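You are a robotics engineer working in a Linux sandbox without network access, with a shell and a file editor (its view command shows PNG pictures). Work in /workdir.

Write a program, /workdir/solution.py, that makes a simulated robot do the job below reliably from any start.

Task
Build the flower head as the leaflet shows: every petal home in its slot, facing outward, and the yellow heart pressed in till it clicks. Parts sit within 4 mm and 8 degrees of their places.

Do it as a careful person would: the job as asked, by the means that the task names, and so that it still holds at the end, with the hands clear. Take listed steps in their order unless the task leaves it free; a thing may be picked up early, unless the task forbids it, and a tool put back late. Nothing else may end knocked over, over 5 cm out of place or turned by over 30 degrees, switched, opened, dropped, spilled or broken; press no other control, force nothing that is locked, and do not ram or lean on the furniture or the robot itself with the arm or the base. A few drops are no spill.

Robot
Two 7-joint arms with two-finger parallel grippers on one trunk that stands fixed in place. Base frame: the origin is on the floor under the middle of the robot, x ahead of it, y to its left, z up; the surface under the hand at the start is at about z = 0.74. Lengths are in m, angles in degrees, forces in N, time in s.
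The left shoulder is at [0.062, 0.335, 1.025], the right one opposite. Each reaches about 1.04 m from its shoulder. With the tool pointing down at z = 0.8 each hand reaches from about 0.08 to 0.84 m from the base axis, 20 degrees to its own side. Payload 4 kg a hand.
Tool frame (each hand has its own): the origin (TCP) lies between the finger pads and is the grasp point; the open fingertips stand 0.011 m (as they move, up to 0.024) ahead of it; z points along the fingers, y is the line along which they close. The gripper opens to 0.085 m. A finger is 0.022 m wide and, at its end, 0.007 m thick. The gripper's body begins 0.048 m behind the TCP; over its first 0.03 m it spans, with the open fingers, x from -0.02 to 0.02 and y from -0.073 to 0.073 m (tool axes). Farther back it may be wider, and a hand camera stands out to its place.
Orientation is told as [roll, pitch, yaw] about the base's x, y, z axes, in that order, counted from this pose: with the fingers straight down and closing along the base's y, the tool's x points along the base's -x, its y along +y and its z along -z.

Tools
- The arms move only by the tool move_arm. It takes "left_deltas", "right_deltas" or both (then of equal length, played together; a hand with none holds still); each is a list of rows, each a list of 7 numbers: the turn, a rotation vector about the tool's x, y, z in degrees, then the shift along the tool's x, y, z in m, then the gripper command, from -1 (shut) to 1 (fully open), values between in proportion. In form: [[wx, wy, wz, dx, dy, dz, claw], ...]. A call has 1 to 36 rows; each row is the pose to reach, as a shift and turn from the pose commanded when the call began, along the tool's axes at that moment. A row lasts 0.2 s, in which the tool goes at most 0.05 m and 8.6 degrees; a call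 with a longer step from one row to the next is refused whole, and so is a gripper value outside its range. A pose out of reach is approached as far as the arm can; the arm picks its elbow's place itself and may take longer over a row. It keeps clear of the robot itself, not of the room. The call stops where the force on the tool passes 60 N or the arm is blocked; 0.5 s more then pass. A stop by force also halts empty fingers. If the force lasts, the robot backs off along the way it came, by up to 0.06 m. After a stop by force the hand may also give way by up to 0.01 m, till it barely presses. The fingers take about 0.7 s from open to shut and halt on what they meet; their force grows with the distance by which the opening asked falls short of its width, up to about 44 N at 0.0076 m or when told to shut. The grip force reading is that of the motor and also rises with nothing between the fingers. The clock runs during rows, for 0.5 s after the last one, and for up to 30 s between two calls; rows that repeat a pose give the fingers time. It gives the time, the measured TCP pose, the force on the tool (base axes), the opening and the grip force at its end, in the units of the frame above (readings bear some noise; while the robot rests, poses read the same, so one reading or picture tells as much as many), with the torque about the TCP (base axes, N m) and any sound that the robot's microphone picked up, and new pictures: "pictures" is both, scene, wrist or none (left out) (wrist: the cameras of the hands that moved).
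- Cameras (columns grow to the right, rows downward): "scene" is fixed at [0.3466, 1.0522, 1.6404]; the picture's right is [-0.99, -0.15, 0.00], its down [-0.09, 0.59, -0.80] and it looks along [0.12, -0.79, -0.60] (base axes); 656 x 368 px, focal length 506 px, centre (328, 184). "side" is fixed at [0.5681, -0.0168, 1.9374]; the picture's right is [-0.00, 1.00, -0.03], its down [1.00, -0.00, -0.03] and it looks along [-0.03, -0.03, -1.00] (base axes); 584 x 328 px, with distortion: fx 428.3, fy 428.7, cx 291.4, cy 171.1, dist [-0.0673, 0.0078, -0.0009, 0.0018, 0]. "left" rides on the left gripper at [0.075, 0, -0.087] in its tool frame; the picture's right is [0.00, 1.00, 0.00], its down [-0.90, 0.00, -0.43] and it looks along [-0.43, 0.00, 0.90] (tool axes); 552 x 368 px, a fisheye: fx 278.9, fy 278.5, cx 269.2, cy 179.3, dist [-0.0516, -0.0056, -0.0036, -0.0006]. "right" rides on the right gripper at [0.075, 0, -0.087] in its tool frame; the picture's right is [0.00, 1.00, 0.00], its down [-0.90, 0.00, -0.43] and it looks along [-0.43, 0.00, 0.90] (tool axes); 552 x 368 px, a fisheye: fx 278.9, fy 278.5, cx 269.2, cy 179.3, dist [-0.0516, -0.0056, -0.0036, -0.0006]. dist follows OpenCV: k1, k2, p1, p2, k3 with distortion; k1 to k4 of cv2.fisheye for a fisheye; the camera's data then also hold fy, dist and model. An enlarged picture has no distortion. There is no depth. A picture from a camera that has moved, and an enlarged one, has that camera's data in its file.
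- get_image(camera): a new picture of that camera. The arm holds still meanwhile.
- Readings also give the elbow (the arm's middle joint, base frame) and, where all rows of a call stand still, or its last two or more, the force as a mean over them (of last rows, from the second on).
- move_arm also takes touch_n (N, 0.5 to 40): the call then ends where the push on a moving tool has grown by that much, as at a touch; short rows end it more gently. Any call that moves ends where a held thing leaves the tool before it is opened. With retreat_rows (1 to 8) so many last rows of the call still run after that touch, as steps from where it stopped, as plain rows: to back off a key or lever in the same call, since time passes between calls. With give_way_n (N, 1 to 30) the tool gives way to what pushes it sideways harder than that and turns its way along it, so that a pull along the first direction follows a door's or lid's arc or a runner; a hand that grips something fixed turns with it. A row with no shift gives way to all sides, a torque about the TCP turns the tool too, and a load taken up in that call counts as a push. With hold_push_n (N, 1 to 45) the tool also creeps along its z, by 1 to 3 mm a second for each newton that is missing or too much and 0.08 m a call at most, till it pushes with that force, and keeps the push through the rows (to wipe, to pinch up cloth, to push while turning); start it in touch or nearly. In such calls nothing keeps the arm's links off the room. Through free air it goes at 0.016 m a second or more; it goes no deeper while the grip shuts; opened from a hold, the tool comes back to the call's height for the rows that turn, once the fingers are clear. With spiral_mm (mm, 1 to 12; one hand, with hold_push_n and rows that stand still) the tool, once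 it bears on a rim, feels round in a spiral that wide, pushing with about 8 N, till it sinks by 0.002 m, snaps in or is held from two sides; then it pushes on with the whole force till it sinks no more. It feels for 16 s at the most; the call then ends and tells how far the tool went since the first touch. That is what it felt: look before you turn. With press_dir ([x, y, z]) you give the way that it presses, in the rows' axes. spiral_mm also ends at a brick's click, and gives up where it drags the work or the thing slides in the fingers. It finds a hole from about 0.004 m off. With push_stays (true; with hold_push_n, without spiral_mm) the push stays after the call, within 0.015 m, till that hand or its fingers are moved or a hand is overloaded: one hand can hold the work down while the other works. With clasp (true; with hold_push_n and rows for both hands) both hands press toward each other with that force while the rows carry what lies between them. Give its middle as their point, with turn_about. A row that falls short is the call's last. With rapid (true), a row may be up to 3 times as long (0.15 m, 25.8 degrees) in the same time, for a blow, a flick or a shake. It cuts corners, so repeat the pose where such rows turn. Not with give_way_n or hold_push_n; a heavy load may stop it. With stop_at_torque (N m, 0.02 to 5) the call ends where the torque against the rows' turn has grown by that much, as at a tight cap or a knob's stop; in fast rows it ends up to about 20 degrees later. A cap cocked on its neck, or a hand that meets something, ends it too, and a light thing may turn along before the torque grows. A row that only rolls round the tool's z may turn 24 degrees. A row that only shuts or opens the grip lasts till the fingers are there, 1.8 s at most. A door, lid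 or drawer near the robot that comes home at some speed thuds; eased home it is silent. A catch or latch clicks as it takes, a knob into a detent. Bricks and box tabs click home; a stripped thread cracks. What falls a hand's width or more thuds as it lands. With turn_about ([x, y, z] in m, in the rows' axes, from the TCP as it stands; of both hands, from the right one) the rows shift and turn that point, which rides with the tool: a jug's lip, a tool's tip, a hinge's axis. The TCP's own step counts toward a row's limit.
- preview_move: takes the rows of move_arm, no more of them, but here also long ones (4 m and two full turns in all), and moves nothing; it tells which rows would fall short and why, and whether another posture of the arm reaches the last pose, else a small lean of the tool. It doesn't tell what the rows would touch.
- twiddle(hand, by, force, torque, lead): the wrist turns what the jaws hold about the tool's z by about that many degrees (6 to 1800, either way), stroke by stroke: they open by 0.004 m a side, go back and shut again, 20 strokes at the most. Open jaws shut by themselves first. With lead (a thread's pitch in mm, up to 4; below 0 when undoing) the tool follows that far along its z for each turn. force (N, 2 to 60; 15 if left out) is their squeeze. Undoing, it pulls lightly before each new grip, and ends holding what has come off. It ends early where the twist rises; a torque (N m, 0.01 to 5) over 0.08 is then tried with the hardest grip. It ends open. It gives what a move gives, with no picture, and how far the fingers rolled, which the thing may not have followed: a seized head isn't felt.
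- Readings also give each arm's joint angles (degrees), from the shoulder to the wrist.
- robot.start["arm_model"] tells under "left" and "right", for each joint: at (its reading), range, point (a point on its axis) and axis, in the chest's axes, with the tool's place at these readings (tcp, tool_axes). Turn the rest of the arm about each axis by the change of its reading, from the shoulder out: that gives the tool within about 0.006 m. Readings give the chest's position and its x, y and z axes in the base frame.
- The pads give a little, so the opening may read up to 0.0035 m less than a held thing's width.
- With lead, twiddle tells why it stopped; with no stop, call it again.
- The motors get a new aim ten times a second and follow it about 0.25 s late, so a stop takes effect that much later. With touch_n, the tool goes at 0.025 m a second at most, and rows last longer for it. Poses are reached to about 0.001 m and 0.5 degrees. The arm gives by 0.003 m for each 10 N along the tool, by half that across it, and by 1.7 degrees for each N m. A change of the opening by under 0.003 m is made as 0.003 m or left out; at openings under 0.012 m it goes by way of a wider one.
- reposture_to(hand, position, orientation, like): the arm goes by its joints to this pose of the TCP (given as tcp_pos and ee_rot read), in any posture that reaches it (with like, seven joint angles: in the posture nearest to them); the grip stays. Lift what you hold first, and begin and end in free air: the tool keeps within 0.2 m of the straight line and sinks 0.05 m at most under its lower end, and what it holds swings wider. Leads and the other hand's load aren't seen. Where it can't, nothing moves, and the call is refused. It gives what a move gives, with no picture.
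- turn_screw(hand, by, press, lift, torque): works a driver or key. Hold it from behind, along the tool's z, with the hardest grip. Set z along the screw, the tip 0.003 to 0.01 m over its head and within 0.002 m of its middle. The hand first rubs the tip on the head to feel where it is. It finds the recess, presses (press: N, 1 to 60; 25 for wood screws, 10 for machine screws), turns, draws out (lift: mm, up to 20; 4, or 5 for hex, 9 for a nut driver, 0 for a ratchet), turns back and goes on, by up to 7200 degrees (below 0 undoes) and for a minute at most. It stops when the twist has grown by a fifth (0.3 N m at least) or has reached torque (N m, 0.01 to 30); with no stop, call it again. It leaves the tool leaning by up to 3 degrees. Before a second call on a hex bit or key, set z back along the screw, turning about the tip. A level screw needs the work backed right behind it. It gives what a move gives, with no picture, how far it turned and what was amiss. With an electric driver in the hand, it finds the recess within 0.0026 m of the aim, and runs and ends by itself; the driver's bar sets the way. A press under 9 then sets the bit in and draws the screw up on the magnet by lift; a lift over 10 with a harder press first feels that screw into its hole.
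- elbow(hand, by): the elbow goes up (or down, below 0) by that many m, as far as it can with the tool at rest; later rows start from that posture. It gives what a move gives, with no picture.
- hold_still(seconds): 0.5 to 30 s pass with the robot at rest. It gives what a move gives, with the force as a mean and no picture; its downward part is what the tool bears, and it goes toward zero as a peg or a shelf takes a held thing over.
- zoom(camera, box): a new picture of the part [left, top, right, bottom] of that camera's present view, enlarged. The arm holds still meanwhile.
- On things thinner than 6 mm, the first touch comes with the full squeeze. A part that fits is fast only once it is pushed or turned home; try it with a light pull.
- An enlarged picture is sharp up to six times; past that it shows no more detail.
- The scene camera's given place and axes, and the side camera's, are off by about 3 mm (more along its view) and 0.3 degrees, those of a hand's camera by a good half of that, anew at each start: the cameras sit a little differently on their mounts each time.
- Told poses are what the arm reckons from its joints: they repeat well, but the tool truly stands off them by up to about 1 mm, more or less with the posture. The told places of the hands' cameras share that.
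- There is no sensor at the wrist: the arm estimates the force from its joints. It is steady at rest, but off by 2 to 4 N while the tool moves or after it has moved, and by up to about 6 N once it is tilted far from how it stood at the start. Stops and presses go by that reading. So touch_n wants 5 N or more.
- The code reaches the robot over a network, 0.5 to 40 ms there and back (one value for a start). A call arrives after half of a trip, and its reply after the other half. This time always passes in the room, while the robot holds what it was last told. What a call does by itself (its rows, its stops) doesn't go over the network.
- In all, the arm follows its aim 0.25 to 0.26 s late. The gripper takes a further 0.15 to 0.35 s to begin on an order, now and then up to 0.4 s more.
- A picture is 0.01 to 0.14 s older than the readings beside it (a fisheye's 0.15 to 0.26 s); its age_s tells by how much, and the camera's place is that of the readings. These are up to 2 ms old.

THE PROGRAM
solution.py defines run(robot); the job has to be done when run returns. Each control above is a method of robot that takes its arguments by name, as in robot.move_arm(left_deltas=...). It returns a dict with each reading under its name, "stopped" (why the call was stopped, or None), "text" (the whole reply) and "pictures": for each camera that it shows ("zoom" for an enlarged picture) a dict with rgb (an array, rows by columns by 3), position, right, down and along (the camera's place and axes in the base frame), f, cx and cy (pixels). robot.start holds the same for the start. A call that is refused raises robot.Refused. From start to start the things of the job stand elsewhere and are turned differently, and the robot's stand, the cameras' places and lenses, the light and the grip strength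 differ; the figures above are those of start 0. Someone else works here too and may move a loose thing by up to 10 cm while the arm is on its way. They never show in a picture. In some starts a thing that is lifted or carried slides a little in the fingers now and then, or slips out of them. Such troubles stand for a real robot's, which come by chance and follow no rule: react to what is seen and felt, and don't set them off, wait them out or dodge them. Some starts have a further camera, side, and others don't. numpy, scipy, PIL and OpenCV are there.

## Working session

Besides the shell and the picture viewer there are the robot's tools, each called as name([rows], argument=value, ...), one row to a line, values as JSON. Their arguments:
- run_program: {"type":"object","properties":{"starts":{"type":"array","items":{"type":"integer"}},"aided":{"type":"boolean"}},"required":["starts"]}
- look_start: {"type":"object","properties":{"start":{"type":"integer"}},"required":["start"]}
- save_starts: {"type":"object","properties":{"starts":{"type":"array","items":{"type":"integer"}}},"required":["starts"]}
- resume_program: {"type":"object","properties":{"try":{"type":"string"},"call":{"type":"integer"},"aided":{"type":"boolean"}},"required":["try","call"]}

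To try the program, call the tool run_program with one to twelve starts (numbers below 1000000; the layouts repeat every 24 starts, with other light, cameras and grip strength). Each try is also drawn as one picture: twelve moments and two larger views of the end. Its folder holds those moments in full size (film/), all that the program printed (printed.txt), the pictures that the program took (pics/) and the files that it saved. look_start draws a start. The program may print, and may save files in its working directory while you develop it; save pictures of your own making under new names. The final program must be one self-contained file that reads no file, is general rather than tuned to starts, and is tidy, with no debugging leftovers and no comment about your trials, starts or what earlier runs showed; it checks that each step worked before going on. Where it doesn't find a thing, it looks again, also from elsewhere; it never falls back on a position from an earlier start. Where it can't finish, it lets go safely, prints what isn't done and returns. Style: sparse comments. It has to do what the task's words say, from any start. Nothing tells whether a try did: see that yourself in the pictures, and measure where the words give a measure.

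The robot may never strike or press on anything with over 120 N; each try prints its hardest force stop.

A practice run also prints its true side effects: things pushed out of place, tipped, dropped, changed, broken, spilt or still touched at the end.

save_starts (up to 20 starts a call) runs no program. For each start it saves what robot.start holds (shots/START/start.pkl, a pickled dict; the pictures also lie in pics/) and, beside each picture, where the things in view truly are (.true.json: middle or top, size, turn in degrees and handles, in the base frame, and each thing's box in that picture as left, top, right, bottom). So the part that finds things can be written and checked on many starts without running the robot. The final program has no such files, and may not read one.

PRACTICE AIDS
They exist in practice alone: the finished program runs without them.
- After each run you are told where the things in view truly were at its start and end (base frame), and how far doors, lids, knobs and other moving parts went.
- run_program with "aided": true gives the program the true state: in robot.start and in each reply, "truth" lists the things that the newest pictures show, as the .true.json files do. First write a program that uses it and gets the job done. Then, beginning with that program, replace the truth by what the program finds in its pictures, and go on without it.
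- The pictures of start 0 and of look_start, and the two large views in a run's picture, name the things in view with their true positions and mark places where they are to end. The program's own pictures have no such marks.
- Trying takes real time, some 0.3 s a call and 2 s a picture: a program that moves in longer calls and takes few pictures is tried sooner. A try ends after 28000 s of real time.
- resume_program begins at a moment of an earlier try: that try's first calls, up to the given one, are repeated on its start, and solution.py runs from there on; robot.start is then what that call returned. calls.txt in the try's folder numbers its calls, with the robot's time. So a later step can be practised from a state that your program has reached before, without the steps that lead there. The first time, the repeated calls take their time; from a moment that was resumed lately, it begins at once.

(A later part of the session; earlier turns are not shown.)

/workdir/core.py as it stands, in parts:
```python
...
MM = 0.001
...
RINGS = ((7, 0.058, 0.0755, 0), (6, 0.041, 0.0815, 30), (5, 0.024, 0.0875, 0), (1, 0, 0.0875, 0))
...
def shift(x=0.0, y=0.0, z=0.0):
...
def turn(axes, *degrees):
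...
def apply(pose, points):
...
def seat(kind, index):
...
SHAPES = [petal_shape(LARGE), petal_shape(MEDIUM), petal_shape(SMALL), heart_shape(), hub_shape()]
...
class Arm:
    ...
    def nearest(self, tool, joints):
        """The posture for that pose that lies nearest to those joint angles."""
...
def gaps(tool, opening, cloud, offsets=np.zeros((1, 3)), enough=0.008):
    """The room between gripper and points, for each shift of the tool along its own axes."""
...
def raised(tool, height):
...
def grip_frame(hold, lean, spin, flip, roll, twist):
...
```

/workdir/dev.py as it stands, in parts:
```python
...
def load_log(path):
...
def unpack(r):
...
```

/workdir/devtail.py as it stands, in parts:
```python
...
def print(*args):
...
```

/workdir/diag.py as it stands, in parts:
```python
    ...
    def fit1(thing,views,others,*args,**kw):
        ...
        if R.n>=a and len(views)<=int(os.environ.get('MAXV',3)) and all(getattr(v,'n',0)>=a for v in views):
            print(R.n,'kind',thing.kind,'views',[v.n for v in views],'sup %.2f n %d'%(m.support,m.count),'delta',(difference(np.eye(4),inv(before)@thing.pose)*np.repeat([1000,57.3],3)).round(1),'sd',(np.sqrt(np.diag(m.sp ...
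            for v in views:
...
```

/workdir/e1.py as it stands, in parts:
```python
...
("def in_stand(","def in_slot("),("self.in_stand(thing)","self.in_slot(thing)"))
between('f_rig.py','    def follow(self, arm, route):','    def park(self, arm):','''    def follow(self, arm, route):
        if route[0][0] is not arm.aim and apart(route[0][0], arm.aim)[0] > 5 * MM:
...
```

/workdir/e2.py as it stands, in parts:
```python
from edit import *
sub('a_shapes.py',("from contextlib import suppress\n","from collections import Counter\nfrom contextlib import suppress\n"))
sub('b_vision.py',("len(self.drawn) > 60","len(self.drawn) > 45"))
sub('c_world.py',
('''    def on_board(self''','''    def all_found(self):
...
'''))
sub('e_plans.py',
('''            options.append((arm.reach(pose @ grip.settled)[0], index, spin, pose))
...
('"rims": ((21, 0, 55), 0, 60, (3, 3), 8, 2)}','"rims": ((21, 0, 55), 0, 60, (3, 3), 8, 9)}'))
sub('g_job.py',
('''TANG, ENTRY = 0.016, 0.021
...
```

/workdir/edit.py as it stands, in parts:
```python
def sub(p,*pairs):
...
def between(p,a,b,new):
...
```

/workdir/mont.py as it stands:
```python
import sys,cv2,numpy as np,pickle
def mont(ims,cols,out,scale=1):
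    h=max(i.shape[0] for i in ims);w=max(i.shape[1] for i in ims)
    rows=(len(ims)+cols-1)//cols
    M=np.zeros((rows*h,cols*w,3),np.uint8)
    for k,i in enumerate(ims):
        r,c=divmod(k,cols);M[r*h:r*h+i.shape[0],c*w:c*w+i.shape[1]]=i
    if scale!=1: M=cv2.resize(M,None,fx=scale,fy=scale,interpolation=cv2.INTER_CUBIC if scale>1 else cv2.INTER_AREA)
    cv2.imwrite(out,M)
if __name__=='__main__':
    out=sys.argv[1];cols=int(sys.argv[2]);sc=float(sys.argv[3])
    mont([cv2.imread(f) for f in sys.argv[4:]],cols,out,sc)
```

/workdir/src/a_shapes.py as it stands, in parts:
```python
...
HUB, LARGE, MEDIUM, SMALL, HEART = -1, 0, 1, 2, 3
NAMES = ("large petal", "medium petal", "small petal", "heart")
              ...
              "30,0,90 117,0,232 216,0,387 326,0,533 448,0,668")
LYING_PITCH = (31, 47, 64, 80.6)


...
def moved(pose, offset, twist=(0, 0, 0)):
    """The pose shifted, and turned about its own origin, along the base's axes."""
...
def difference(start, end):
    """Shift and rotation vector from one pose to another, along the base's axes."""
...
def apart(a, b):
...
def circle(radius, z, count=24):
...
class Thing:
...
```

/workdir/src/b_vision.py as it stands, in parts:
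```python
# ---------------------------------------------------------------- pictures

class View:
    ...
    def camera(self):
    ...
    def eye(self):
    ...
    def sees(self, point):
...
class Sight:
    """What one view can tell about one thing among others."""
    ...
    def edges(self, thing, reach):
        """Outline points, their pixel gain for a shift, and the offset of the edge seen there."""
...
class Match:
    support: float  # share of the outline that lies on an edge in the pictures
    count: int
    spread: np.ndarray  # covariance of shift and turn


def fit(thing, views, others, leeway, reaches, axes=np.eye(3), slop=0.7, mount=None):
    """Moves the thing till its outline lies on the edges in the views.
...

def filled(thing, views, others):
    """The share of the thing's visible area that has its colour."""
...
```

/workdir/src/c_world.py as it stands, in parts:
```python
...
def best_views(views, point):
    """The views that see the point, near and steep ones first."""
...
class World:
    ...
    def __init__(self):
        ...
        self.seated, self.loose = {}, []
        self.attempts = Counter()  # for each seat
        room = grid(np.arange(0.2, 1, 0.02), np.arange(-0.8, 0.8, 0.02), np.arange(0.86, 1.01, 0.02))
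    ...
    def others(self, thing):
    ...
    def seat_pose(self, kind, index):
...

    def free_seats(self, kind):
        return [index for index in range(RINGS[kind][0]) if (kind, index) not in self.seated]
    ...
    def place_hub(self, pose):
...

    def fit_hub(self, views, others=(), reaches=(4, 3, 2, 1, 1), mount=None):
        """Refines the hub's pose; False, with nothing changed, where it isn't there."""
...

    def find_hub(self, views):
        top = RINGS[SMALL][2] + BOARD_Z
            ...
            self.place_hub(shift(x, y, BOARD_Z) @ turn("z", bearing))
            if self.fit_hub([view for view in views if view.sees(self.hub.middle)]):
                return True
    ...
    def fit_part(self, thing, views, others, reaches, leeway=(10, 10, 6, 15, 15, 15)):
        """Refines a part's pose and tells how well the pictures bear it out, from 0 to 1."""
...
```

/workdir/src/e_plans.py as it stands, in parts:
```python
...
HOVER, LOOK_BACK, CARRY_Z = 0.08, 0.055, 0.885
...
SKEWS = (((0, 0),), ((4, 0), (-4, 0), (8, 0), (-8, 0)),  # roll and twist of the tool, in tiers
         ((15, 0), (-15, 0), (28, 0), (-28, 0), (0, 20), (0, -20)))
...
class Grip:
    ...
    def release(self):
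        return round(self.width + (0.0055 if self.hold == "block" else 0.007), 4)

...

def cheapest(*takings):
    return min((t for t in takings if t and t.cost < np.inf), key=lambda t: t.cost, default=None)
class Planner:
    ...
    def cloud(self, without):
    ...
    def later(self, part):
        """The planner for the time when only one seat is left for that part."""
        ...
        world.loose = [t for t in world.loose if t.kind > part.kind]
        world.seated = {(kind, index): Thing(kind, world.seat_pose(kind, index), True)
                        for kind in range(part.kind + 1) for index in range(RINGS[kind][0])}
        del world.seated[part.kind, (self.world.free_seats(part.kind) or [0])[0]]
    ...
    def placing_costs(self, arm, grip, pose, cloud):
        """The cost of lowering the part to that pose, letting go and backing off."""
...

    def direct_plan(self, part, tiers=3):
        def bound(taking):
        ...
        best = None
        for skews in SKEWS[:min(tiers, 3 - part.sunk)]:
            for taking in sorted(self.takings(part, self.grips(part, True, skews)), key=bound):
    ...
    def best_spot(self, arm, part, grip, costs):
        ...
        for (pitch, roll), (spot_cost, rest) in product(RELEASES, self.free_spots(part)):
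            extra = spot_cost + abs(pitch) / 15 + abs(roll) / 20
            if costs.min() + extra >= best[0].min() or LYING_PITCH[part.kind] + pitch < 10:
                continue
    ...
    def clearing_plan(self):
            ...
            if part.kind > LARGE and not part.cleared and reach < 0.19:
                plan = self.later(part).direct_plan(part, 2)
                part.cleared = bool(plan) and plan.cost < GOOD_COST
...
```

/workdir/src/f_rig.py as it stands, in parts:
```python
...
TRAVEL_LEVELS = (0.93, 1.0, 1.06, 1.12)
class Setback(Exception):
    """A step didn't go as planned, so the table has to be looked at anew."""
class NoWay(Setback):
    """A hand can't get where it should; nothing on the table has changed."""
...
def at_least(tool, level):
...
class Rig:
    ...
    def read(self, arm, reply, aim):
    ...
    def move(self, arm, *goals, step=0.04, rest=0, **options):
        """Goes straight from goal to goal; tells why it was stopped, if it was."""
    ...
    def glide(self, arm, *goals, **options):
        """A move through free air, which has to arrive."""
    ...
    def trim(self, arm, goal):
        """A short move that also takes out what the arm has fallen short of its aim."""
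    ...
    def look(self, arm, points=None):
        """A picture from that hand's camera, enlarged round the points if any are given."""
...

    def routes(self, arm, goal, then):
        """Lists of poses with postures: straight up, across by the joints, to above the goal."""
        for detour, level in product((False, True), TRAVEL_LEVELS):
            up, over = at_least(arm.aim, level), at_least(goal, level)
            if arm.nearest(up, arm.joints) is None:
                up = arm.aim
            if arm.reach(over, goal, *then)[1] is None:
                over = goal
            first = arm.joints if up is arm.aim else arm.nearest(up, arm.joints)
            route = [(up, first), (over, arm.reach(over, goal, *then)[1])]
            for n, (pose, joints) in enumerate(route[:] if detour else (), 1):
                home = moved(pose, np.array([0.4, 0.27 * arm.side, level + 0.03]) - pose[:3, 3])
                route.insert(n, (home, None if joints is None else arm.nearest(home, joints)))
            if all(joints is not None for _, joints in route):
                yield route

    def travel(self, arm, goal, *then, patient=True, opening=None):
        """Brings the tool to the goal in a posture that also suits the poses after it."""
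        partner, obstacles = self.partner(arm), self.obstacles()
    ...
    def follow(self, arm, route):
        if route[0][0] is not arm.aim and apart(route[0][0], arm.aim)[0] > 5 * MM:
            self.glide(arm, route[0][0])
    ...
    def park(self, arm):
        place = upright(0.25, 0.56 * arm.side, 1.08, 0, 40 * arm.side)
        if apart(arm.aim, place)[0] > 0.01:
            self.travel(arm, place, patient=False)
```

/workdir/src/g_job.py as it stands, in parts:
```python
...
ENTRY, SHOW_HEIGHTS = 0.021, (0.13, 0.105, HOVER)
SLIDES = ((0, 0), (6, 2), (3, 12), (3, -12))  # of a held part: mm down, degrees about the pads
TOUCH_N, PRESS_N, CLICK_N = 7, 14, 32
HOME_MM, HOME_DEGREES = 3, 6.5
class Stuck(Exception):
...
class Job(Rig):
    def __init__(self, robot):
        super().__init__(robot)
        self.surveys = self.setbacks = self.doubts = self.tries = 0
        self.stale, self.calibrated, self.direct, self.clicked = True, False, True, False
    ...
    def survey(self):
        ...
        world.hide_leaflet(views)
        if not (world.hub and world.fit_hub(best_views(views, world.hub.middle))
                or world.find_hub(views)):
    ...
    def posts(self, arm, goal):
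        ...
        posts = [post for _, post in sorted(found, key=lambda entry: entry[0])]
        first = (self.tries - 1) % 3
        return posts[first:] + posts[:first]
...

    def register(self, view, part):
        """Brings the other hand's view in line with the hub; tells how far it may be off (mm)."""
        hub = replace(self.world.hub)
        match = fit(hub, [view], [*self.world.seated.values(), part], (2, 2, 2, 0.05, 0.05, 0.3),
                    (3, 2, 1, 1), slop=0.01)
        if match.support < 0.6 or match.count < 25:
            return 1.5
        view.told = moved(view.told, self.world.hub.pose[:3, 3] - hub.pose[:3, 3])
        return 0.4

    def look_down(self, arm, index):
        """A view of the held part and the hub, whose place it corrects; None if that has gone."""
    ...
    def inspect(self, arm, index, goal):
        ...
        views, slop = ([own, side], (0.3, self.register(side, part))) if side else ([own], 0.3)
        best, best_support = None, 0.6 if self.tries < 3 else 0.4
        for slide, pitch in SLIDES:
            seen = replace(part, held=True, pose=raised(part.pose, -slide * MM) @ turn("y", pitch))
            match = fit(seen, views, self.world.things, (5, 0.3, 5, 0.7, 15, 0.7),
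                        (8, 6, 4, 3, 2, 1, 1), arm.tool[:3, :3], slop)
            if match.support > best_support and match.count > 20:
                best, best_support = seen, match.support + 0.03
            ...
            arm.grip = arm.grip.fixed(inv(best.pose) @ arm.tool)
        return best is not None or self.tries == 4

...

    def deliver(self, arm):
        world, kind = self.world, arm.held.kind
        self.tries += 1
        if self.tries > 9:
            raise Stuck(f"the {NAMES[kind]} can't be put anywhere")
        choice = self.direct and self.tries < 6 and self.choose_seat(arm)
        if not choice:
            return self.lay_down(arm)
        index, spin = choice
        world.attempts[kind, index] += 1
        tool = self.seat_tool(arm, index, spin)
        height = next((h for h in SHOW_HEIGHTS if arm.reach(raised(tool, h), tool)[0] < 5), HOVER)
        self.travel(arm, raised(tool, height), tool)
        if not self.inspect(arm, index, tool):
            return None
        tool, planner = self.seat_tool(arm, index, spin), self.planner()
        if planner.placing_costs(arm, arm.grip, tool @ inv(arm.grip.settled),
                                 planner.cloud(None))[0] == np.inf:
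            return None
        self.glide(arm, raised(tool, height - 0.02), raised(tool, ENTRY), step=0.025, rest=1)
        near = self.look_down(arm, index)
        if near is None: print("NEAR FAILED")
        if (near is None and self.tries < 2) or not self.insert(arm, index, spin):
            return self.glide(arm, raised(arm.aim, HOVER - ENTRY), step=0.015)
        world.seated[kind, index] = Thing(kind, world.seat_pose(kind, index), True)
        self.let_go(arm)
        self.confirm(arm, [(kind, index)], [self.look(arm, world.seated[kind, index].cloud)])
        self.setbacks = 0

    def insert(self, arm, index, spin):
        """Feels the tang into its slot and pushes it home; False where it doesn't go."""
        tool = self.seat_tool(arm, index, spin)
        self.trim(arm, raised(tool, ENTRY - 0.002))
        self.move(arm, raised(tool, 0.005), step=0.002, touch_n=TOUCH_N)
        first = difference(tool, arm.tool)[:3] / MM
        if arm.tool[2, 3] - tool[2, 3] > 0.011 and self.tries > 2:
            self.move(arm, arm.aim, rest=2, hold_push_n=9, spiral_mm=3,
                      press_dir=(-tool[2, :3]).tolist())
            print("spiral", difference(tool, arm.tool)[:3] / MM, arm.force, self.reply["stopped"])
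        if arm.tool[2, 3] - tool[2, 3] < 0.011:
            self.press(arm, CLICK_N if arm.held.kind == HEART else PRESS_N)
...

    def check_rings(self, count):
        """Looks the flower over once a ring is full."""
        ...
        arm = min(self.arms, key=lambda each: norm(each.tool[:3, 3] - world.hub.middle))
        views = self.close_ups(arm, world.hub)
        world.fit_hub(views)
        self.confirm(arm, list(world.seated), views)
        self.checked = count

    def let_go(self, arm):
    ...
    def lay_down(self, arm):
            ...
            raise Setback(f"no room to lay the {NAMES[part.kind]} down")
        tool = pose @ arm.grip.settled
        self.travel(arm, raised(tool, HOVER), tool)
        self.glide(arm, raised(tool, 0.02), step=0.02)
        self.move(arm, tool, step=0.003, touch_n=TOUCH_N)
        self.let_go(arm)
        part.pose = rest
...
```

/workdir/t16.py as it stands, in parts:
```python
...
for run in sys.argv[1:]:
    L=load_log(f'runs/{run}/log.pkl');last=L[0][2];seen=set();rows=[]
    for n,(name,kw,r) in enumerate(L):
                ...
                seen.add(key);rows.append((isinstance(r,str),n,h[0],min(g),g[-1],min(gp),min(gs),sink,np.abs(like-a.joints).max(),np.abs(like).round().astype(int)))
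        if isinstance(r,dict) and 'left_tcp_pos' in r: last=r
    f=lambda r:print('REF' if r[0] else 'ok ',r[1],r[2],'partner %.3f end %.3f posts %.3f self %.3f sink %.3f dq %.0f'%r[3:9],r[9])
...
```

View /workdir/v/a.png

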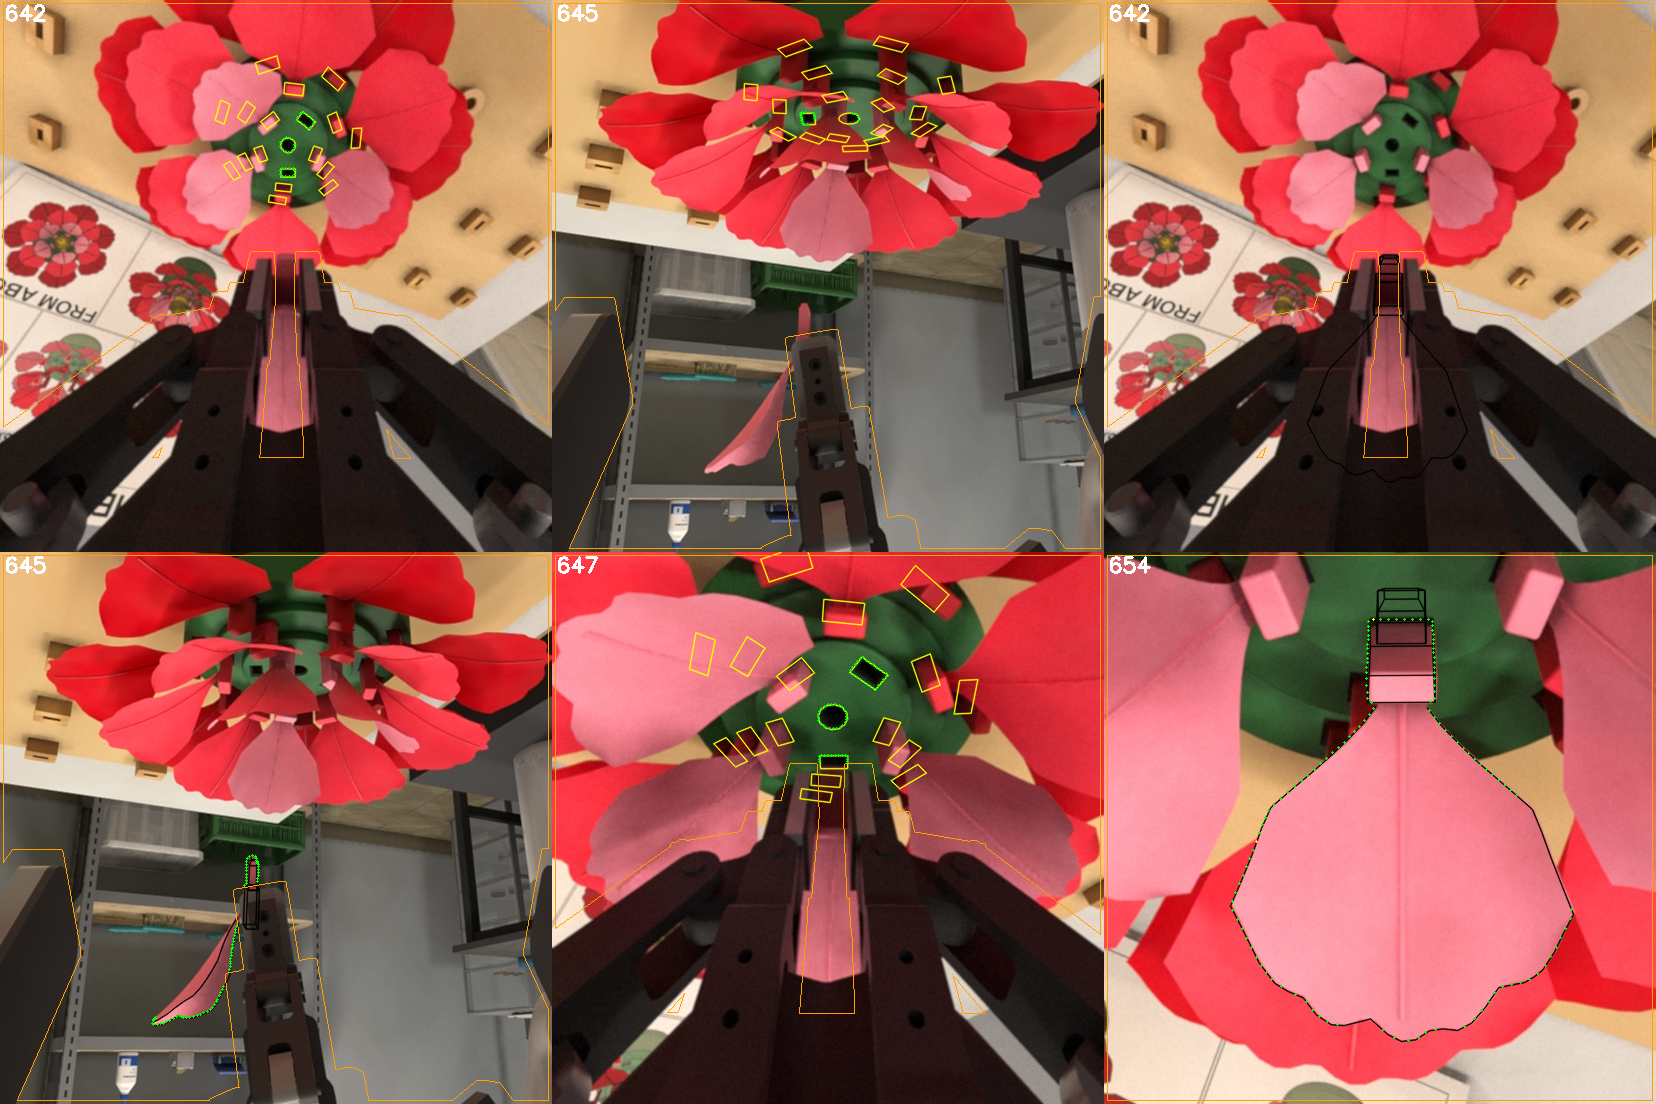

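```bash
cd /workdir && python3 showlog.py 015_start9 646 655 | cut -c1-150; python3 showlog.py 015_start9 683 692 | cut -c1-150;python3 showlog.py 015_start7 600 609 | cut -c1-150; cat > t19.py <<'EOF'
from dev import *
for sag in (0,1):
  S=(2.2,2.2,3.3)
  for kind in (0,1,2):
    cl={}
    for k in range(kind+1):
        for i in range(RINGS[k][0]):
            if (k,i)!=(kind,0): cl[k,i]=apply(seat(k,i)@turn('y',S[k]*sag),SHAPES[k].cloud)
    for lean,off in ((-10,(7.5,1.5)),(0,(7.5,4.5)),(0,(7.5,0)),(10,(6,4.5)),(10,(6,3)),(10,(7.5,3)),(20,(6,1.5)),(40,(-6,1.5))):
        tool=seat(kind,0)@grip_frame('block',lean,0,0,0,0)@shift(off[0]*MM,0,off[1]*MM)
        o=[]
        for w in(0.0128,0.0183):
            g={k:gaps(tool,w,c)[0] for k,c in cl.items()};k=min(g,key=g.get);o.append((k,round(g[k]*1000,1)))
        bl=apply(seat(kind,0),SHAPES[kind].cloud);d={k:cKDTree(c).query(bl)[0].min() for k,c in cl.items()};k=min(d,key=d.get)
        print(sag,kind,lean,off,o,'blade',k,round(d[k]*1000,1))
EOF
python3 t19.py | sed 's/np.float64//g' | grep -E "^1|^0 2"
```

```text
646 move l 6r [ 18.6   0.2 106.9] g0  [469.3 156.9 884.9] [-0.3, -10.0, 25.7] F [-1.2, -0.3, 1.3] w 0.0128   
647 zoom left
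648 move l 1r [0.  0.6 2.1] g0  [469.3 158.6 882.8] [-0.3, -10.0, 25.7] F [-1.0, 0.2, 0.9] w 0.0128   
649 move l 8r [ 2.5  0.1 13.8] g0 {'touch_n': 7} [469.6 157.2 871.4] [-0.3, -10.6, 26.1] F [-1.1, -0.7, 6.8] w 0.0128   
650 move l 12r [ 4.1  0.1 22.8] g0 {'touch_n': 14} [469.8 157.1 863.9] [-0.4, -10.9, 26.2] F [-2.6, 1.4, 4.3] w 0.0128 stopped in row 8 (left hand): t
651 move l 1r [ 0. -0.  0.] g18  [469.6 157.4 864.4] [-0.1, -10.5, 26.1] F [0.3, 0.2, 5.0] w 0.0168   
652 move l 6r [-11.3  -0.4 -88.9] g18  [465.  156.  953.4] [-0.1, -10.3, 26.1] F [-0.7, 0.3, 0.7] w 0.018   
653 move l 1r [ 0.  0. -0.] g85  [464.9 155.9 952.8] [-0.1, -10.3, 26.2] F [-0.9, 0.2, 0.8] w 0.0848   
654 zoom left
683 move r 6r [ 21.1  -0.5 107.7] g0  [440.4 154.8 884.7] [-0.5, -9.8, 169.2] F [-1.5, 0.6, -0.7] w 0.0132   
684 zoom right
685 move r 1r [0.7 0.6 1.6] g0  [440.8 153.7 883.7] [-0.8, -10.2, 169.3] F [-1.5, 1.0, -0.6] w 0.0132   
686 move r 8r [ 2.4  0.1 13.8] g0 {'touch_n': 7} [440.6 154.  872.3] [-0.6, -10.2, 169.3] F [-0.6, 1.6, 2.0] w 0.0132 stopped in row 8 (right hand): t
687 move r 12r [ 4.1  0.2 22.8] g0 {'touch_n': 14} [440.8 154.5 864.9] [-0.6, -10.3, 169.3] F [-1.0, 1.8, 1.5] w 0.0132 stopped in row 11 (right hand)
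688 move r 1r [0. 0. 0.] g18  [440.7 154.2 865.3] [-0.6, -10.3, 169.4] F [0.3, 2.9, 1.4] w 0.0168   
689 move r 7r [-10.7  -0.6 -89. ] g18  [445.7 152.6 954.1] [-0.6, -10.2, 169.3] F [0.8, 0.1, -2.0] w 0.018   
690 move r 1r [-0.  0. -0.] g85  [445.4 152.2 954.4] [-0.6, -10.2, 169.3] F [0.9, 0.7, -1.7] w 0.0848   
691 zoom right
600 move l 6r [ 18.4  -1.1 106.4] g0  [589.7  17.4 886.4] [-0.1, -10.2, -60.5] F [-0.1, 2.6, 0.9] w 0.0128   
601 zoom left
602 move l 1r [0.8 0.2 1.5] g0  [589.9  17.1 885.3] [-0.1, -10.2, -60.5] F [0.4, 2.6, 1.1] w 0.0128   
603 move l 8r [ 2.5  0.1 13.8] g0 {'touch_n': 7} [590.   18.1 871.5] [-0.1, -10.2, -60.5] F [0.5, 1.4, 3.2] w 0.0128   
604 move l 12r [ 4.1  0.1 22.8] g0 {'touch_n': 14} [589.8  18.2 865. ] [-0.1, -10.3, -60.5] F [0.1, 0.8, 2.5] w 0.0128 stopped in row 10 (left hand): 
605 move l 1r [ 0.  0. -0.] g18  [589.8  18.3 865.5] [-0.1, -10.5, -60.5] F [0.2, 1.0, 2.4] w 0.018   
606 move l 6r [-10.7  -0.1 -89. ] g18  [587.3  23.  954.2] [-0.2, -10.3, -60.5] F [-0.1, 1.4, 1.1] w 0.0188   
607 move l 1r [0. 0. 0.] g85  [587.5  22.8 953.8] [-0.2, -10.3, -60.5] F [-0.3, 1.4, 1.3] w 0.0848   
608 zoom left
0 2 -10 (7.5, 1.5) [((2, 4), (-1.6)), ((2, 4), (-2.1))] blade (2, 1) 4.2
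0 2 0 (7.5, 4.5) [((2, 4), (0.8)), ((2, 4), (0.0))] blade (2, 1) 4.2
0 2 0 (7.5, 0) [((2, 4), (3.0)), ((2, 1), (1.2))] blade (2, 1) 4.2
0 2 10 (6, 4.5) [((2, 1), (1.1)), ((2, 4), (1.0))] blade (2, 1) 4.2
0 2 10 (6, 3) [((2, 1), (2.2)), ((2, 1), (1.2))] blade (2, 1) 4.2
0 2 10 (7.5, 3) [((2, 1), (2.1)), ((2, 1), (1.2))] blade (2, 1) 4.2
0 2 20 (6, 1.5) [((2, 1), (1.0)), ((2, 1), (1.0))] blade (2, 1) 4.2
0 2 40 (-6, 1.5) [((2, 3), (-1.8)), ((2, 3), (-2.6))] blade (2, 1) 4.2
1 0 -10 (7.5, 1.5) [((0, 1), (8.0)), ((0, 1), (8.0))] blade (0, 1) 9.4
1 0 0 (7.5, 4.5) [((0, 1), (8.0)), ((0, 1), (8.0))] blade (0, 1) 9.4
1 0 0 (7.5, 0) [((0, 1), (8.0)), ((0, 1), (8.0))] blade (0, 1) 9.4
1 0 10 (6, 4.5) [((0, 1), (8.0)), ((0, 1), (8.0))] blade (0, 1) 9.4
1 0 10 (6, 3) [((0, 1), (8.0)), ((0, 1), (8.0))] blade (0, 1) 9.4
1 0 10 (7.5, 3) [((0, 1), (8.0)), ((0, 1), (8.0))] blade (0, 1) 9.4
1 0 20 (6, 1.5) [((0, 1), (8.0)), ((0, 1), (8.0))] blade (0, 1) 9.4
1 0 40 (-6, 1.5) [((0, 1), (8.0)), ((0, 1), (8.0))] blade (0, 1) 9.4
1 1 -10 (7.5, 1.5) [((0, 1), (6.5)), ((0, 1), (5.7))] blade (1, 5) 7.8
1 1 0 (7.5, 4.5) [((0, 1), (6.8)), ((0, 1), (6.0))] blade (1, 5) 7.8
1 1 0 (7.5, 0) [((0, 1), (7.0)), ((0, 1), (6.2))] blade (1, 5) 7.8
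1 1 10 (6, 4.5) [((0, 1), (4.7)), ((0, 1), (4.3))] blade (1, 5) 7.8
1 1 10 (6, 3) [((0, 1), (5.0)), ((0, 1), (4.3))] blade (1, 5) 7.8
1 1 10 (7.5, 3) [((0, 1), (6.2)), ((0, 0), (5.4))] blade (1, 5) 7.8
1 1 20 (6, 1.5) [((0, 1), (4.6)), ((0, 1), (4.5))] blade (1, 5) 7.8
1 1 40 (-6, 1.5) [((1, 3), (-9.0)), ((1, 3), (-9.0))] blade (1, 5) 7.8
1 2 -10 (7.5, 1.5) [((2, 4), (0.3)), ((2, 4), (-0.7))] blade (2, 4) 5.9
1 2 0 (7.5, 4.5) [((2, 1), (2.5)), ((2, 1), (1.5))] blade (2, 4) 5.9
1 2 0 (7.5, 0) [((2, 1), (4.3)), ((2, 1), (1.7))] blade (2, 4) 5.9
1 2 10 (6, 4.5) [((2, 4), (1.0)), ((2, 4), (1.1))] blade (2, 4) 5.9
1 2 10 (6, 3) [((2, 1), (2.1)), ((2, 1), (1.4))] blade (2, 4) 5.9
1 2 10 (7.5, 3) [((2, 1), (1.8)), ((2, 1), (1.4))] blade (2, 4) 5.9
1 2 20 (6, 1.5) [((2, 1), (1.2)), ((2, 1), (0.6))] blade (2, 4) 5.9
1 2 40 (-6, 1.5) [((2, 3), (0.3)), ((2, 3), (-0.4))] blade (2, 4) 5.9
```

```bash
cd /workdir && cat > e3.py <<'EOF'
from edit import *
sub('a_shapes.py',("LYING_PITCH = (31, 47, 64, 80.6)\n","LYING_PITCH, SEATED_PITCH = (31, 47, 64, 80.6), (2.2, 2.2, 3.2, 0)\n"))
between('b_vision.py','def fit(thing','def filled(','''def fit(thing, views, others, leeway, reaches, axes=np.eye(3), slop=0.7, mount=None, riders=()):
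    """Moves the thing till its outline lies on the edges in the views.

    leeway: how far it may be off along and about the axes (mm, degrees). reaches: the search
    width of each round (mm). slop: how far each camera may be off (mm). A mount that is given
    is corrected too. The outlines of riders, which sit loosely on the thing, count less."""
    sights = [(n, member, Sight(view, member, [o for o in others if o is not member]))
              for (n, view), member in product(enumerate(views), (thing, *riders))]
    sigma = np.r_[np.multiply(leeway[:3], MM), np.radians(leeway[3:]), [2 * MM] * 3, [0.003] * 3,
                  np.repeat(np.broadcast_to(slop, len(views)), 3) * MM]
    whiten = np.diag(1 / sigma)
    whiten[:6, :6] = whiten[:6, :6] @ np.kron(np.eye(2), axes.T)
    prior, start, drift = whiten.T @ whiten, thing.pose, np.zeros(len(sigma))
    for reach in np.multiply(reaches, MM):
        rows, offsets, blurs, trusts = [], [], [], []
        for n, member, sight in sights:
            own, rides = slice(12 + 3 * n, 15 + 3 * n), member is not thing
            pose = moved(thing.pose, drift[own])
            seen = replace(member, pose=pose @ inv(start) @ member.pose if rides else pose)
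            points, gains, offset = sight.edges(seen, reach + rides * MM)
            row = np.zeros((len(points), len(sigma)))
            row[:, :6] = np.c_[gains, np.cross(points - pose[:3, 3], gains)]
            row[:, own] = gains
            if mount is not None:
                frame, rays = sight.view.camera[:3, :3], points - sight.view.eye
                row[:, 6:12] = -np.c_[gains @ frame, np.cross(rays, gains) @ frame]
            rows.append(row)
            offsets.append(offset)
            blurs.append(np.full(len(points), 0.45 + (0.25 + 0.5 * rides) * MM * sight.scale))
            trusts.append(np.full(len(points), 0.2 if rides else 1.0))
        rows, offsets, blurs, trusts = map(np.concatenate, (rows, offsets, blurs, trusts))
        count, found = trusts.sum(), ~np.isnan(offsets)
        rows, offsets = rows[found] / blurs[found, None], offsets[found] / blurs[found]
        drift[:6] = difference(start, thing.pose)
        if mount is not None:
            drift[6:12] = difference(np.eye(4), mount)
        step = np.zeros(len(sigma))
        for slack in (4, 2, 1, 1):
            misses = offsets - rows @ step
            weights = 0.5 * trusts[found] / (1 + (misses / max(1, slack * reach / (5 * MM))) ** 2)
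            normal = rows.T @ (rows * weights[:, None]) + prior
            step = np.linalg.solve(normal, rows.T @ (weights * offsets) - prior @ drift)
        drift += step
        thing.pose = moved(thing.pose, step[:3], step[3:6])
        if mount is not None:
            mount[:] = mount @ moved(np.eye(4), step[6:9], step[9:12])
    hits = trusts[found] @ (np.abs(offsets - rows @ step) < 1.3)
    return Match(hits / max(count, 12), count)


''')
sub('b_vision.py',('''    count: int
    spread: np.ndarray  # covariance of shift and turn
''','''    count: float
'''))
sub('c_world.py',
('''    def free_seats(self''','''    def seated_part(self, kind, index):
        return Thing(kind, self.seat_pose(kind, index) @ turn("y", SEATED_PITCH[kind]), sunk=True)

    def free_seats(self'''),
("self.attempts = Counter()  # for each seat","self.attempts = Counter()  # for each seat and each place on the board"))
between('c_world.py','    def fit_hub(self','    def find_hub(self','''    def match_hub(self, views, others, leeway, reaches, **options):
        """The hub's pose by its slots and by the petals that were seated last, and its merit."""
        hub, seated = replace(self.hub), list(self.seated.values())
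        riders = [thing for thing in seated if thing.kind < HEART][-7:]
        match = fit(hub, views, [*seated, *others], leeway, reaches, riders=riders, **options)
        return hub.pose, match

    def fit_hub(self, views, others=(), mount=None):
        """Refines the hub's pose; False, with nothing changed, where it isn't there."""
        pose, match = self.match_hub(views, others, (5, 5, 0.3, 0.1, 0.1, 2), (5, 3, 2, 1, 1),
                                     mount=mount)
        if match.support > 0.55:
            self.place_hub(pose)
        return match.support > 0.55

''')
sub('c_world.py',("        if not (world" ,"") ) if 0 else None
sub('c_world.py',("            if self.fit_hub([view for view in views if view.sees(self.hub.middle)]):","            if (near := best_views(views, self.hub.middle)) and self.fit_hub(near):"))
sub('e_plans.py',
("(0.0055 if self.hold == \"block\" else 0.007)","(0.0042 if self.hold == \"block\" else 0.007)"),
("{(kind, index): Thing(kind, world.seat_pose(kind, index), True)\n","{(kind, index): world.seated_part(kind, index)\n"),
("def direct_plan(self, part, tiers=3):","def direct_plan(self, part, tiers=2):"),
("for skews in SKEWS[:min(tiers, 3 - part.sunk)]:","for skews in SKEWS[:tiers]:"),
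("self.later(part).direct_plan(part, 2)","self.later(part).direct_plan(part)"),
("            extra = spot_cost + abs(pitch) / 15 + abs(roll) / 20\n","            extra = spot_cost + abs(pitch) / 15 + abs(roll) / 20 + self.world.attempts[area(rest)]\n"),
("def cheapest(*takings):",'''def area(pose):
    return "area", *np.round(pose[:2, 3] / 0.06)


def cheapest(*takings):'''))
between('f_rig.py','    def routes(self','    def travel(self','''    def routes(self, arm, goal, then):
        """Lists of poses with postures: straight up, across by the joints, to above the goal."""
        home = np.array([0.4, 0.27 * arm.side, 0])
        for pull, level in product((0, 0.3, 1), TRAVEL_LEVELS):
            heights = (*np.arange(level, 0.88, -0.02), 0)
            ups = ((pose := at_least(arm.aim, z), arm.nearest(pose, arm.joints)) for z in heights)
            overs = ((pose := at_least(goal, z), arm.reach(pose, goal, *then)[1]) for z in heights)
            route = [next((stop for stop in stops if stop[1] is not None), None)
                     for stops in (ups, overs)]
            route[0] = route[0] or (arm.aim, arm.joints)
            if route[1] is None:
                return
            for n, (pose, joints) in enumerate(route[:] if pull else (), 1):
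                via = at_least(moved(pose, (home - pose[:3, 3]) * [pull, pull, 0]), level + 0.03)
                route.insert(n, (via, arm.nearest(via, joints)))
            yield [stop for stop in route if stop[1] is not None]

''')
sub('f_rig.py',("if route[0][0] is not arm.aim and apart(","if apart("))
sub('g_job.py',
("TOUCH_N, PRESS_N, CLICK_N = 7, 14, 32","TOUCH_N, PRESS_N, CLICK_N = 7, 14, (17, 25, 34)"),
("self.setbacks = self.doubts = self.tries = 0","self.setbacks = self.doubts = self.tries = self.misses = 0"),
("first = (self.tries - 1) % 3","first = self.misses % 3"))
between('g_job.py','    def register(self','    def look_down(self','''    def register(self, view, part):
        """Brings the other hand's view in line with the hub; tells how far it may be off (mm)."""
        pose, match = self.world.match_hub([view], [part], (2, 2, 2, 0.05, 0.05, 0.3), (3, 2, 1, 1),
                                           slop=0.01)
        if match.support < 0.6 or match.count < 25:
            return 1.5
        view.told = moved(view.told, self.world.hub.pose[:3, 3] - pose[:3, 3])
        return 0.4

''')
sub('g_job.py',
("best, best_support = None, 0.6 if self.tries < 3 else 0.4","best, best_support = None, 0.65 - 0.05 * self.misses\n        leeway = (5, 2, 5, 12, 15, 12) if part.kind == HEART else (5, 0.3, 5, 0.7, 15, 0.7)"),
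('''            match = fit(seen, views, self.world.things, (5, 0.3, 5, 0.7, 15, 0.7),
                        (8, 6, 4, 3, 2, 1, 1), arm.tool[:3, :3], slop)
''','''            match = fit(seen, views, self.world.things, leeway, (8, 6, 4, 3, 2, 1, 1),
                        arm.tool[:3, :3], slop)
'''),
("return best is not None or self.tries == 4","return best is not None or self.misses > 5"))
between('g_job.py','    def deliver(self, arm):','    def check_rings(self','''    def deliver(self, arm):
        world, kind = self.world, arm.held.kind
        self.tries += 1
        if self.tries > 9 or self.misses > 12:
            raise Stuck(f"a {NAMES[kind]} won't go in")
        choice = self.direct and self.tries < 5 and self.choose_seat(arm)
        if not choice:
            return self.lay_down(arm)
        slot = kind, choice[0]
        world.attempts[slot] += 1
        if not self.try_seat(arm, *choice):
            self.misses += 1
            return None
        world.seated[slot] = world.seated_part(*slot)
        self.let_go(arm)
        view = self.look(arm, np.r_[world.seated[slot].cloud, world.hub.middle + circle(0.04, 0)])
        self.confirm(arm, [slot], [view])
        self.setbacks = self.misses = 0

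    def try_seat(self, arm, index, spin):
        tool = self.seat_tool(arm, index, spin)
        height = next((h for h in SHOW_HEIGHTS if arm.reach(raised(tool, h), tool)[0] < 5), HOVER)
        self.travel(arm, raised(tool, height), tool)
        if not self.inspect(arm, index, tool):
            self.direct = self.tries < 2
            return False
        tool, planner = self.seat_tool(arm, index, spin), self.planner()
        if planner.placing_costs(arm, arm.grip, tool @ inv(arm.grip.settled),
                                 planner.cloud(None))[0] == np.inf:
            return False
        self.glide(arm, raised(tool, height - 0.02), raised(tool, ENTRY), step=0.025, rest=1)
        near = self.look_down(arm, index)
        if near is None: print("NEAR FAILED")
        if (near or self.misses) and self.insert(arm, index, spin):
            return True
        self.glide(arm, raised(arm.aim, 0.02), raised(arm.aim, 0.05), step=0.01)
        return False

    def insert(self, arm, index, spin):
        """Feels the tang into its slot and pushes it home; False where it doesn't go."""
        tool = self.seat_tool(arm, index, spin)

        def height():
            return arm.tool[2, 3] - tool[2, 3]

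        self.trim(arm, raised(tool, ENTRY - 0.002))
        self.move(arm, raised(tool, 0.005), step=0.002, touch_n=TOUCH_N)
        first = difference(tool, arm.tool)[:3] / MM
        if height() > 0.011 and self.misses > 2:
            self.move(arm, arm.aim, rest=2, hold_push_n=9, spiral_mm=3,
                      press_dir=(-tool[2, :3]).tolist())
            print("spiral", difference(tool, arm.tool)[:3] / MM, arm.force, self.reply["stopped"])
        if height() > 0.011:
            print("NOT IN", first)
            return False
        if arm.held.kind == HEART:
            self.clicked = any(self.press(arm, force) for force in CLICK_N)
            return self.clicked or abs(height()) < 0.0035
        self.press(arm, PRESS_N)
        print("in", first, "press", difference(tool, arm.tool)[:3] / MM, self.reply.get("heard", ""))
        return abs(height()) < 0.0035

    def press(self, arm, force):
        """Pushes down with that force; tells whether something was heard to click home."""
        self.move(arm, raised(arm.aim, -0.008 - force * 0.8 * MM), step=0.002, touch_n=force)
        if force > PRESS_N: print("press", force, arm.tool[2, 3] / MM, self.reply.get("heard", ""), self.reply["stopped"] is not None)
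        return any(sound in str(self.reply.get("heard")) for sound in ("snap", "click"))

    def is_home(self, slot, views):
        world, thing = self.world, self.world.seated[slot]
        seen, play = replace(thing), 1 if thing.kind == HEART else 5
        score = world.fit_part(seen, views, world.others(thing), (4, 3, 2, 1),
                               (3, 3, 3, play, play, 4))
        if score < 0.8 or apart(seen.pose, thing.pose)[0] > 2 * MM: print("   ", slot, len(views), round(score, 2), (difference(np.eye(4), inv(thing.pose) @ seen.pose) * np.repeat([1000, 57.3], 3)).round(1))
        distance, angle = apart(seen.pose, thing.pose)
        return (score > 0.35 and distance < HOME_MM * MM
                and (angle < HOME_DEGREES or thing.kind == HEART))

    def confirm(self, arm, slots, views):
        """Checks that these seats are filled, with a closer look where that is in doubt."""
        world = self.world
        if not world.fit_hub(views): print("no hub in confirm")
        for slot in slots:
            if not self.is_home(slot, views):
                closer = self.close_ups(arm, world.seated[slot])
                if not closer:
                    raise NoWay("the flower can't be looked at")
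                if not (world.fit_hub(closer) or self.is_home(slot, closer)):
                    world.find_hub(closer)
                if not self.is_home(slot, closer):
                    del world.seated[slot]
                    self.checked = min(self.checked, slot[0])
                    raise Setback(f"a {NAMES[slot[0]]} isn't home")

''')
sub('g_job.py',
('''        views = self.close_ups(arm, world.hub)
        world.fit_hub(views)
        self.confirm(arm, list(world.seated), views)
''','''        self.confirm(arm, list(world.seated), self.close_ups(arm, world.hub))
'''),
('''        tool = pose @ arm.grip.settled
        self.travel(arm, raised(tool, HOVER), tool)
''','''        tool = pose @ arm.grip.settled
        world.attempts[area(rest)] += 1
        self.travel(arm, raised(tool, HOVER), tool)
        world.attempts[area(rest)] -= 1
'''),
('''        if arm.held.kind == HEART:
            self.clicked''','''        if arm.held.kind == HEART:
            print("heart in", first, tool[2, 3] / MM)
            self.clicked'''))
sub('b_vision.py',('''    sights = [(n, member, Sight''','''    if not views:
        return Match(0.0, 0)
    sights = [(n, member, Sight'''))
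sub('c_world.py',("            if (near := best_views(views, self.hub.middle)) and self.fit_hub(near):","            if self.fit_hub(best_views(views, self.hub.middle)):"))
sub('g_job.py',('''                if not closer:
                    raise NoWay("the flower can't be looked at")
''',''))
EOF
python3 e3.py && ./build.sh && sed -i "s/,'sd',(np.sqrt(np.diag(m.spread))\*np.repeat(\[1000,57.3\],3)).round(1))/)/" diag.py && cat > t20.py <<'EOF'
"""hub fits with riders on logged pictures"""
from diag import *
run=sys.argv[1];L=load_log(f'runs/{run}/log.pkl')
for n in map(int,sys.argv[2].split(',')):
    R,J=start(run,n);w=J.world
    for k in w.seated: w.seated[k]=w.seated_part(*k)
    m=n
    while 'left_tcp_pos' not in L[m][2]: m-=1
    for a in J.arms: a.read(L[m][2])
    arm=J.arms[L[n][1]['camera']=='right'];v=J.view(arm,list(unpack(L[n][2])['pictures'].values())[0])
    t=time.time();pose,mt=w.match_hub([v],[],(5,5,.3,.1,.1,2),(5,3,2,1,1));t=time.time()-t
    h=replace(w.hub);m2=fit(h,[v],list(w.seated.values()),(5,5,.3,.1,.1,2),(5,3,2,1,1))
    f=lambda p:(difference(w.hub.pose,p)*np.repeat([1000,57.3],3))[[0,1,2,5]].round(1)
    print(n,len(w.seated),'%.1fs'%t,'riders %.2f %d'%(mt.support,mt.count),f(pose),'plain %.2f %d'%(m2.support,m2.count),f(h.pose))
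EOF
python3 t20.py 015_start9 642,645,647,679,682,684,725,728,730,406,404,399,402
```

```text
642 16 0.1s riders 0.98 149 [0.2 0.3 0.  0.1] plain 1.00 36 [ 0.3  0.3 -0.  -0.1]
645 16 0.1s riders 0.92 145 [1.1 1.  0.  0.4] plain 0.95 22 [ 1.   1.3 -0.   0.2]
647 16 0.1s riders 0.88 191 [0.3 0.6 0.1 0.3] plain 0.92 72 [0.3 0.6 0.1 0. ]
679 17 0.1s riders 0.99 129 [ 1.   0.8 -0.   0.2] plain 1.00 24 [ 1.1  0.8 -0.  -0. ]
682 17 0.1s riders 0.94 133 [0.5 0.2 0.1 0.2] plain 0.05 57 [-5.7 -2.1  0.   0.1]
684 17 0.1s riders 0.92 144 [ 1.1  0.6 -0.   0.3] plain 0.83 42 [1.2 0.6 0.  0.2]
725 18 0.1s riders 0.98 182 [-0.4 -0.  -0.   0.1] plain 1.00 12 [-0.4 -0.1  0.  -0. ]
728 18 0.1s riders 0.88 134 [-1.3 -1.3  0.1  0.1] plain 0.00 0 [0. 0. 0. 0.]
730 18 0.1s riders 0.73 113 [-0.6 -0.6 -0.   0.3] plain 0.67 24 [-0.6 -0.7  0.   0.1]Traceback (most recent call last):
  File "/workdir/t20.py", line 10, in <module>
    arm=J.arms[L[n][1]['camera']=='right'];v=J.view(arm,list(unpack(L[n][2])['pictures'].values())[0])
               ~~~~~~~^^^^^^^^^^
KeyError: 'camera'
```

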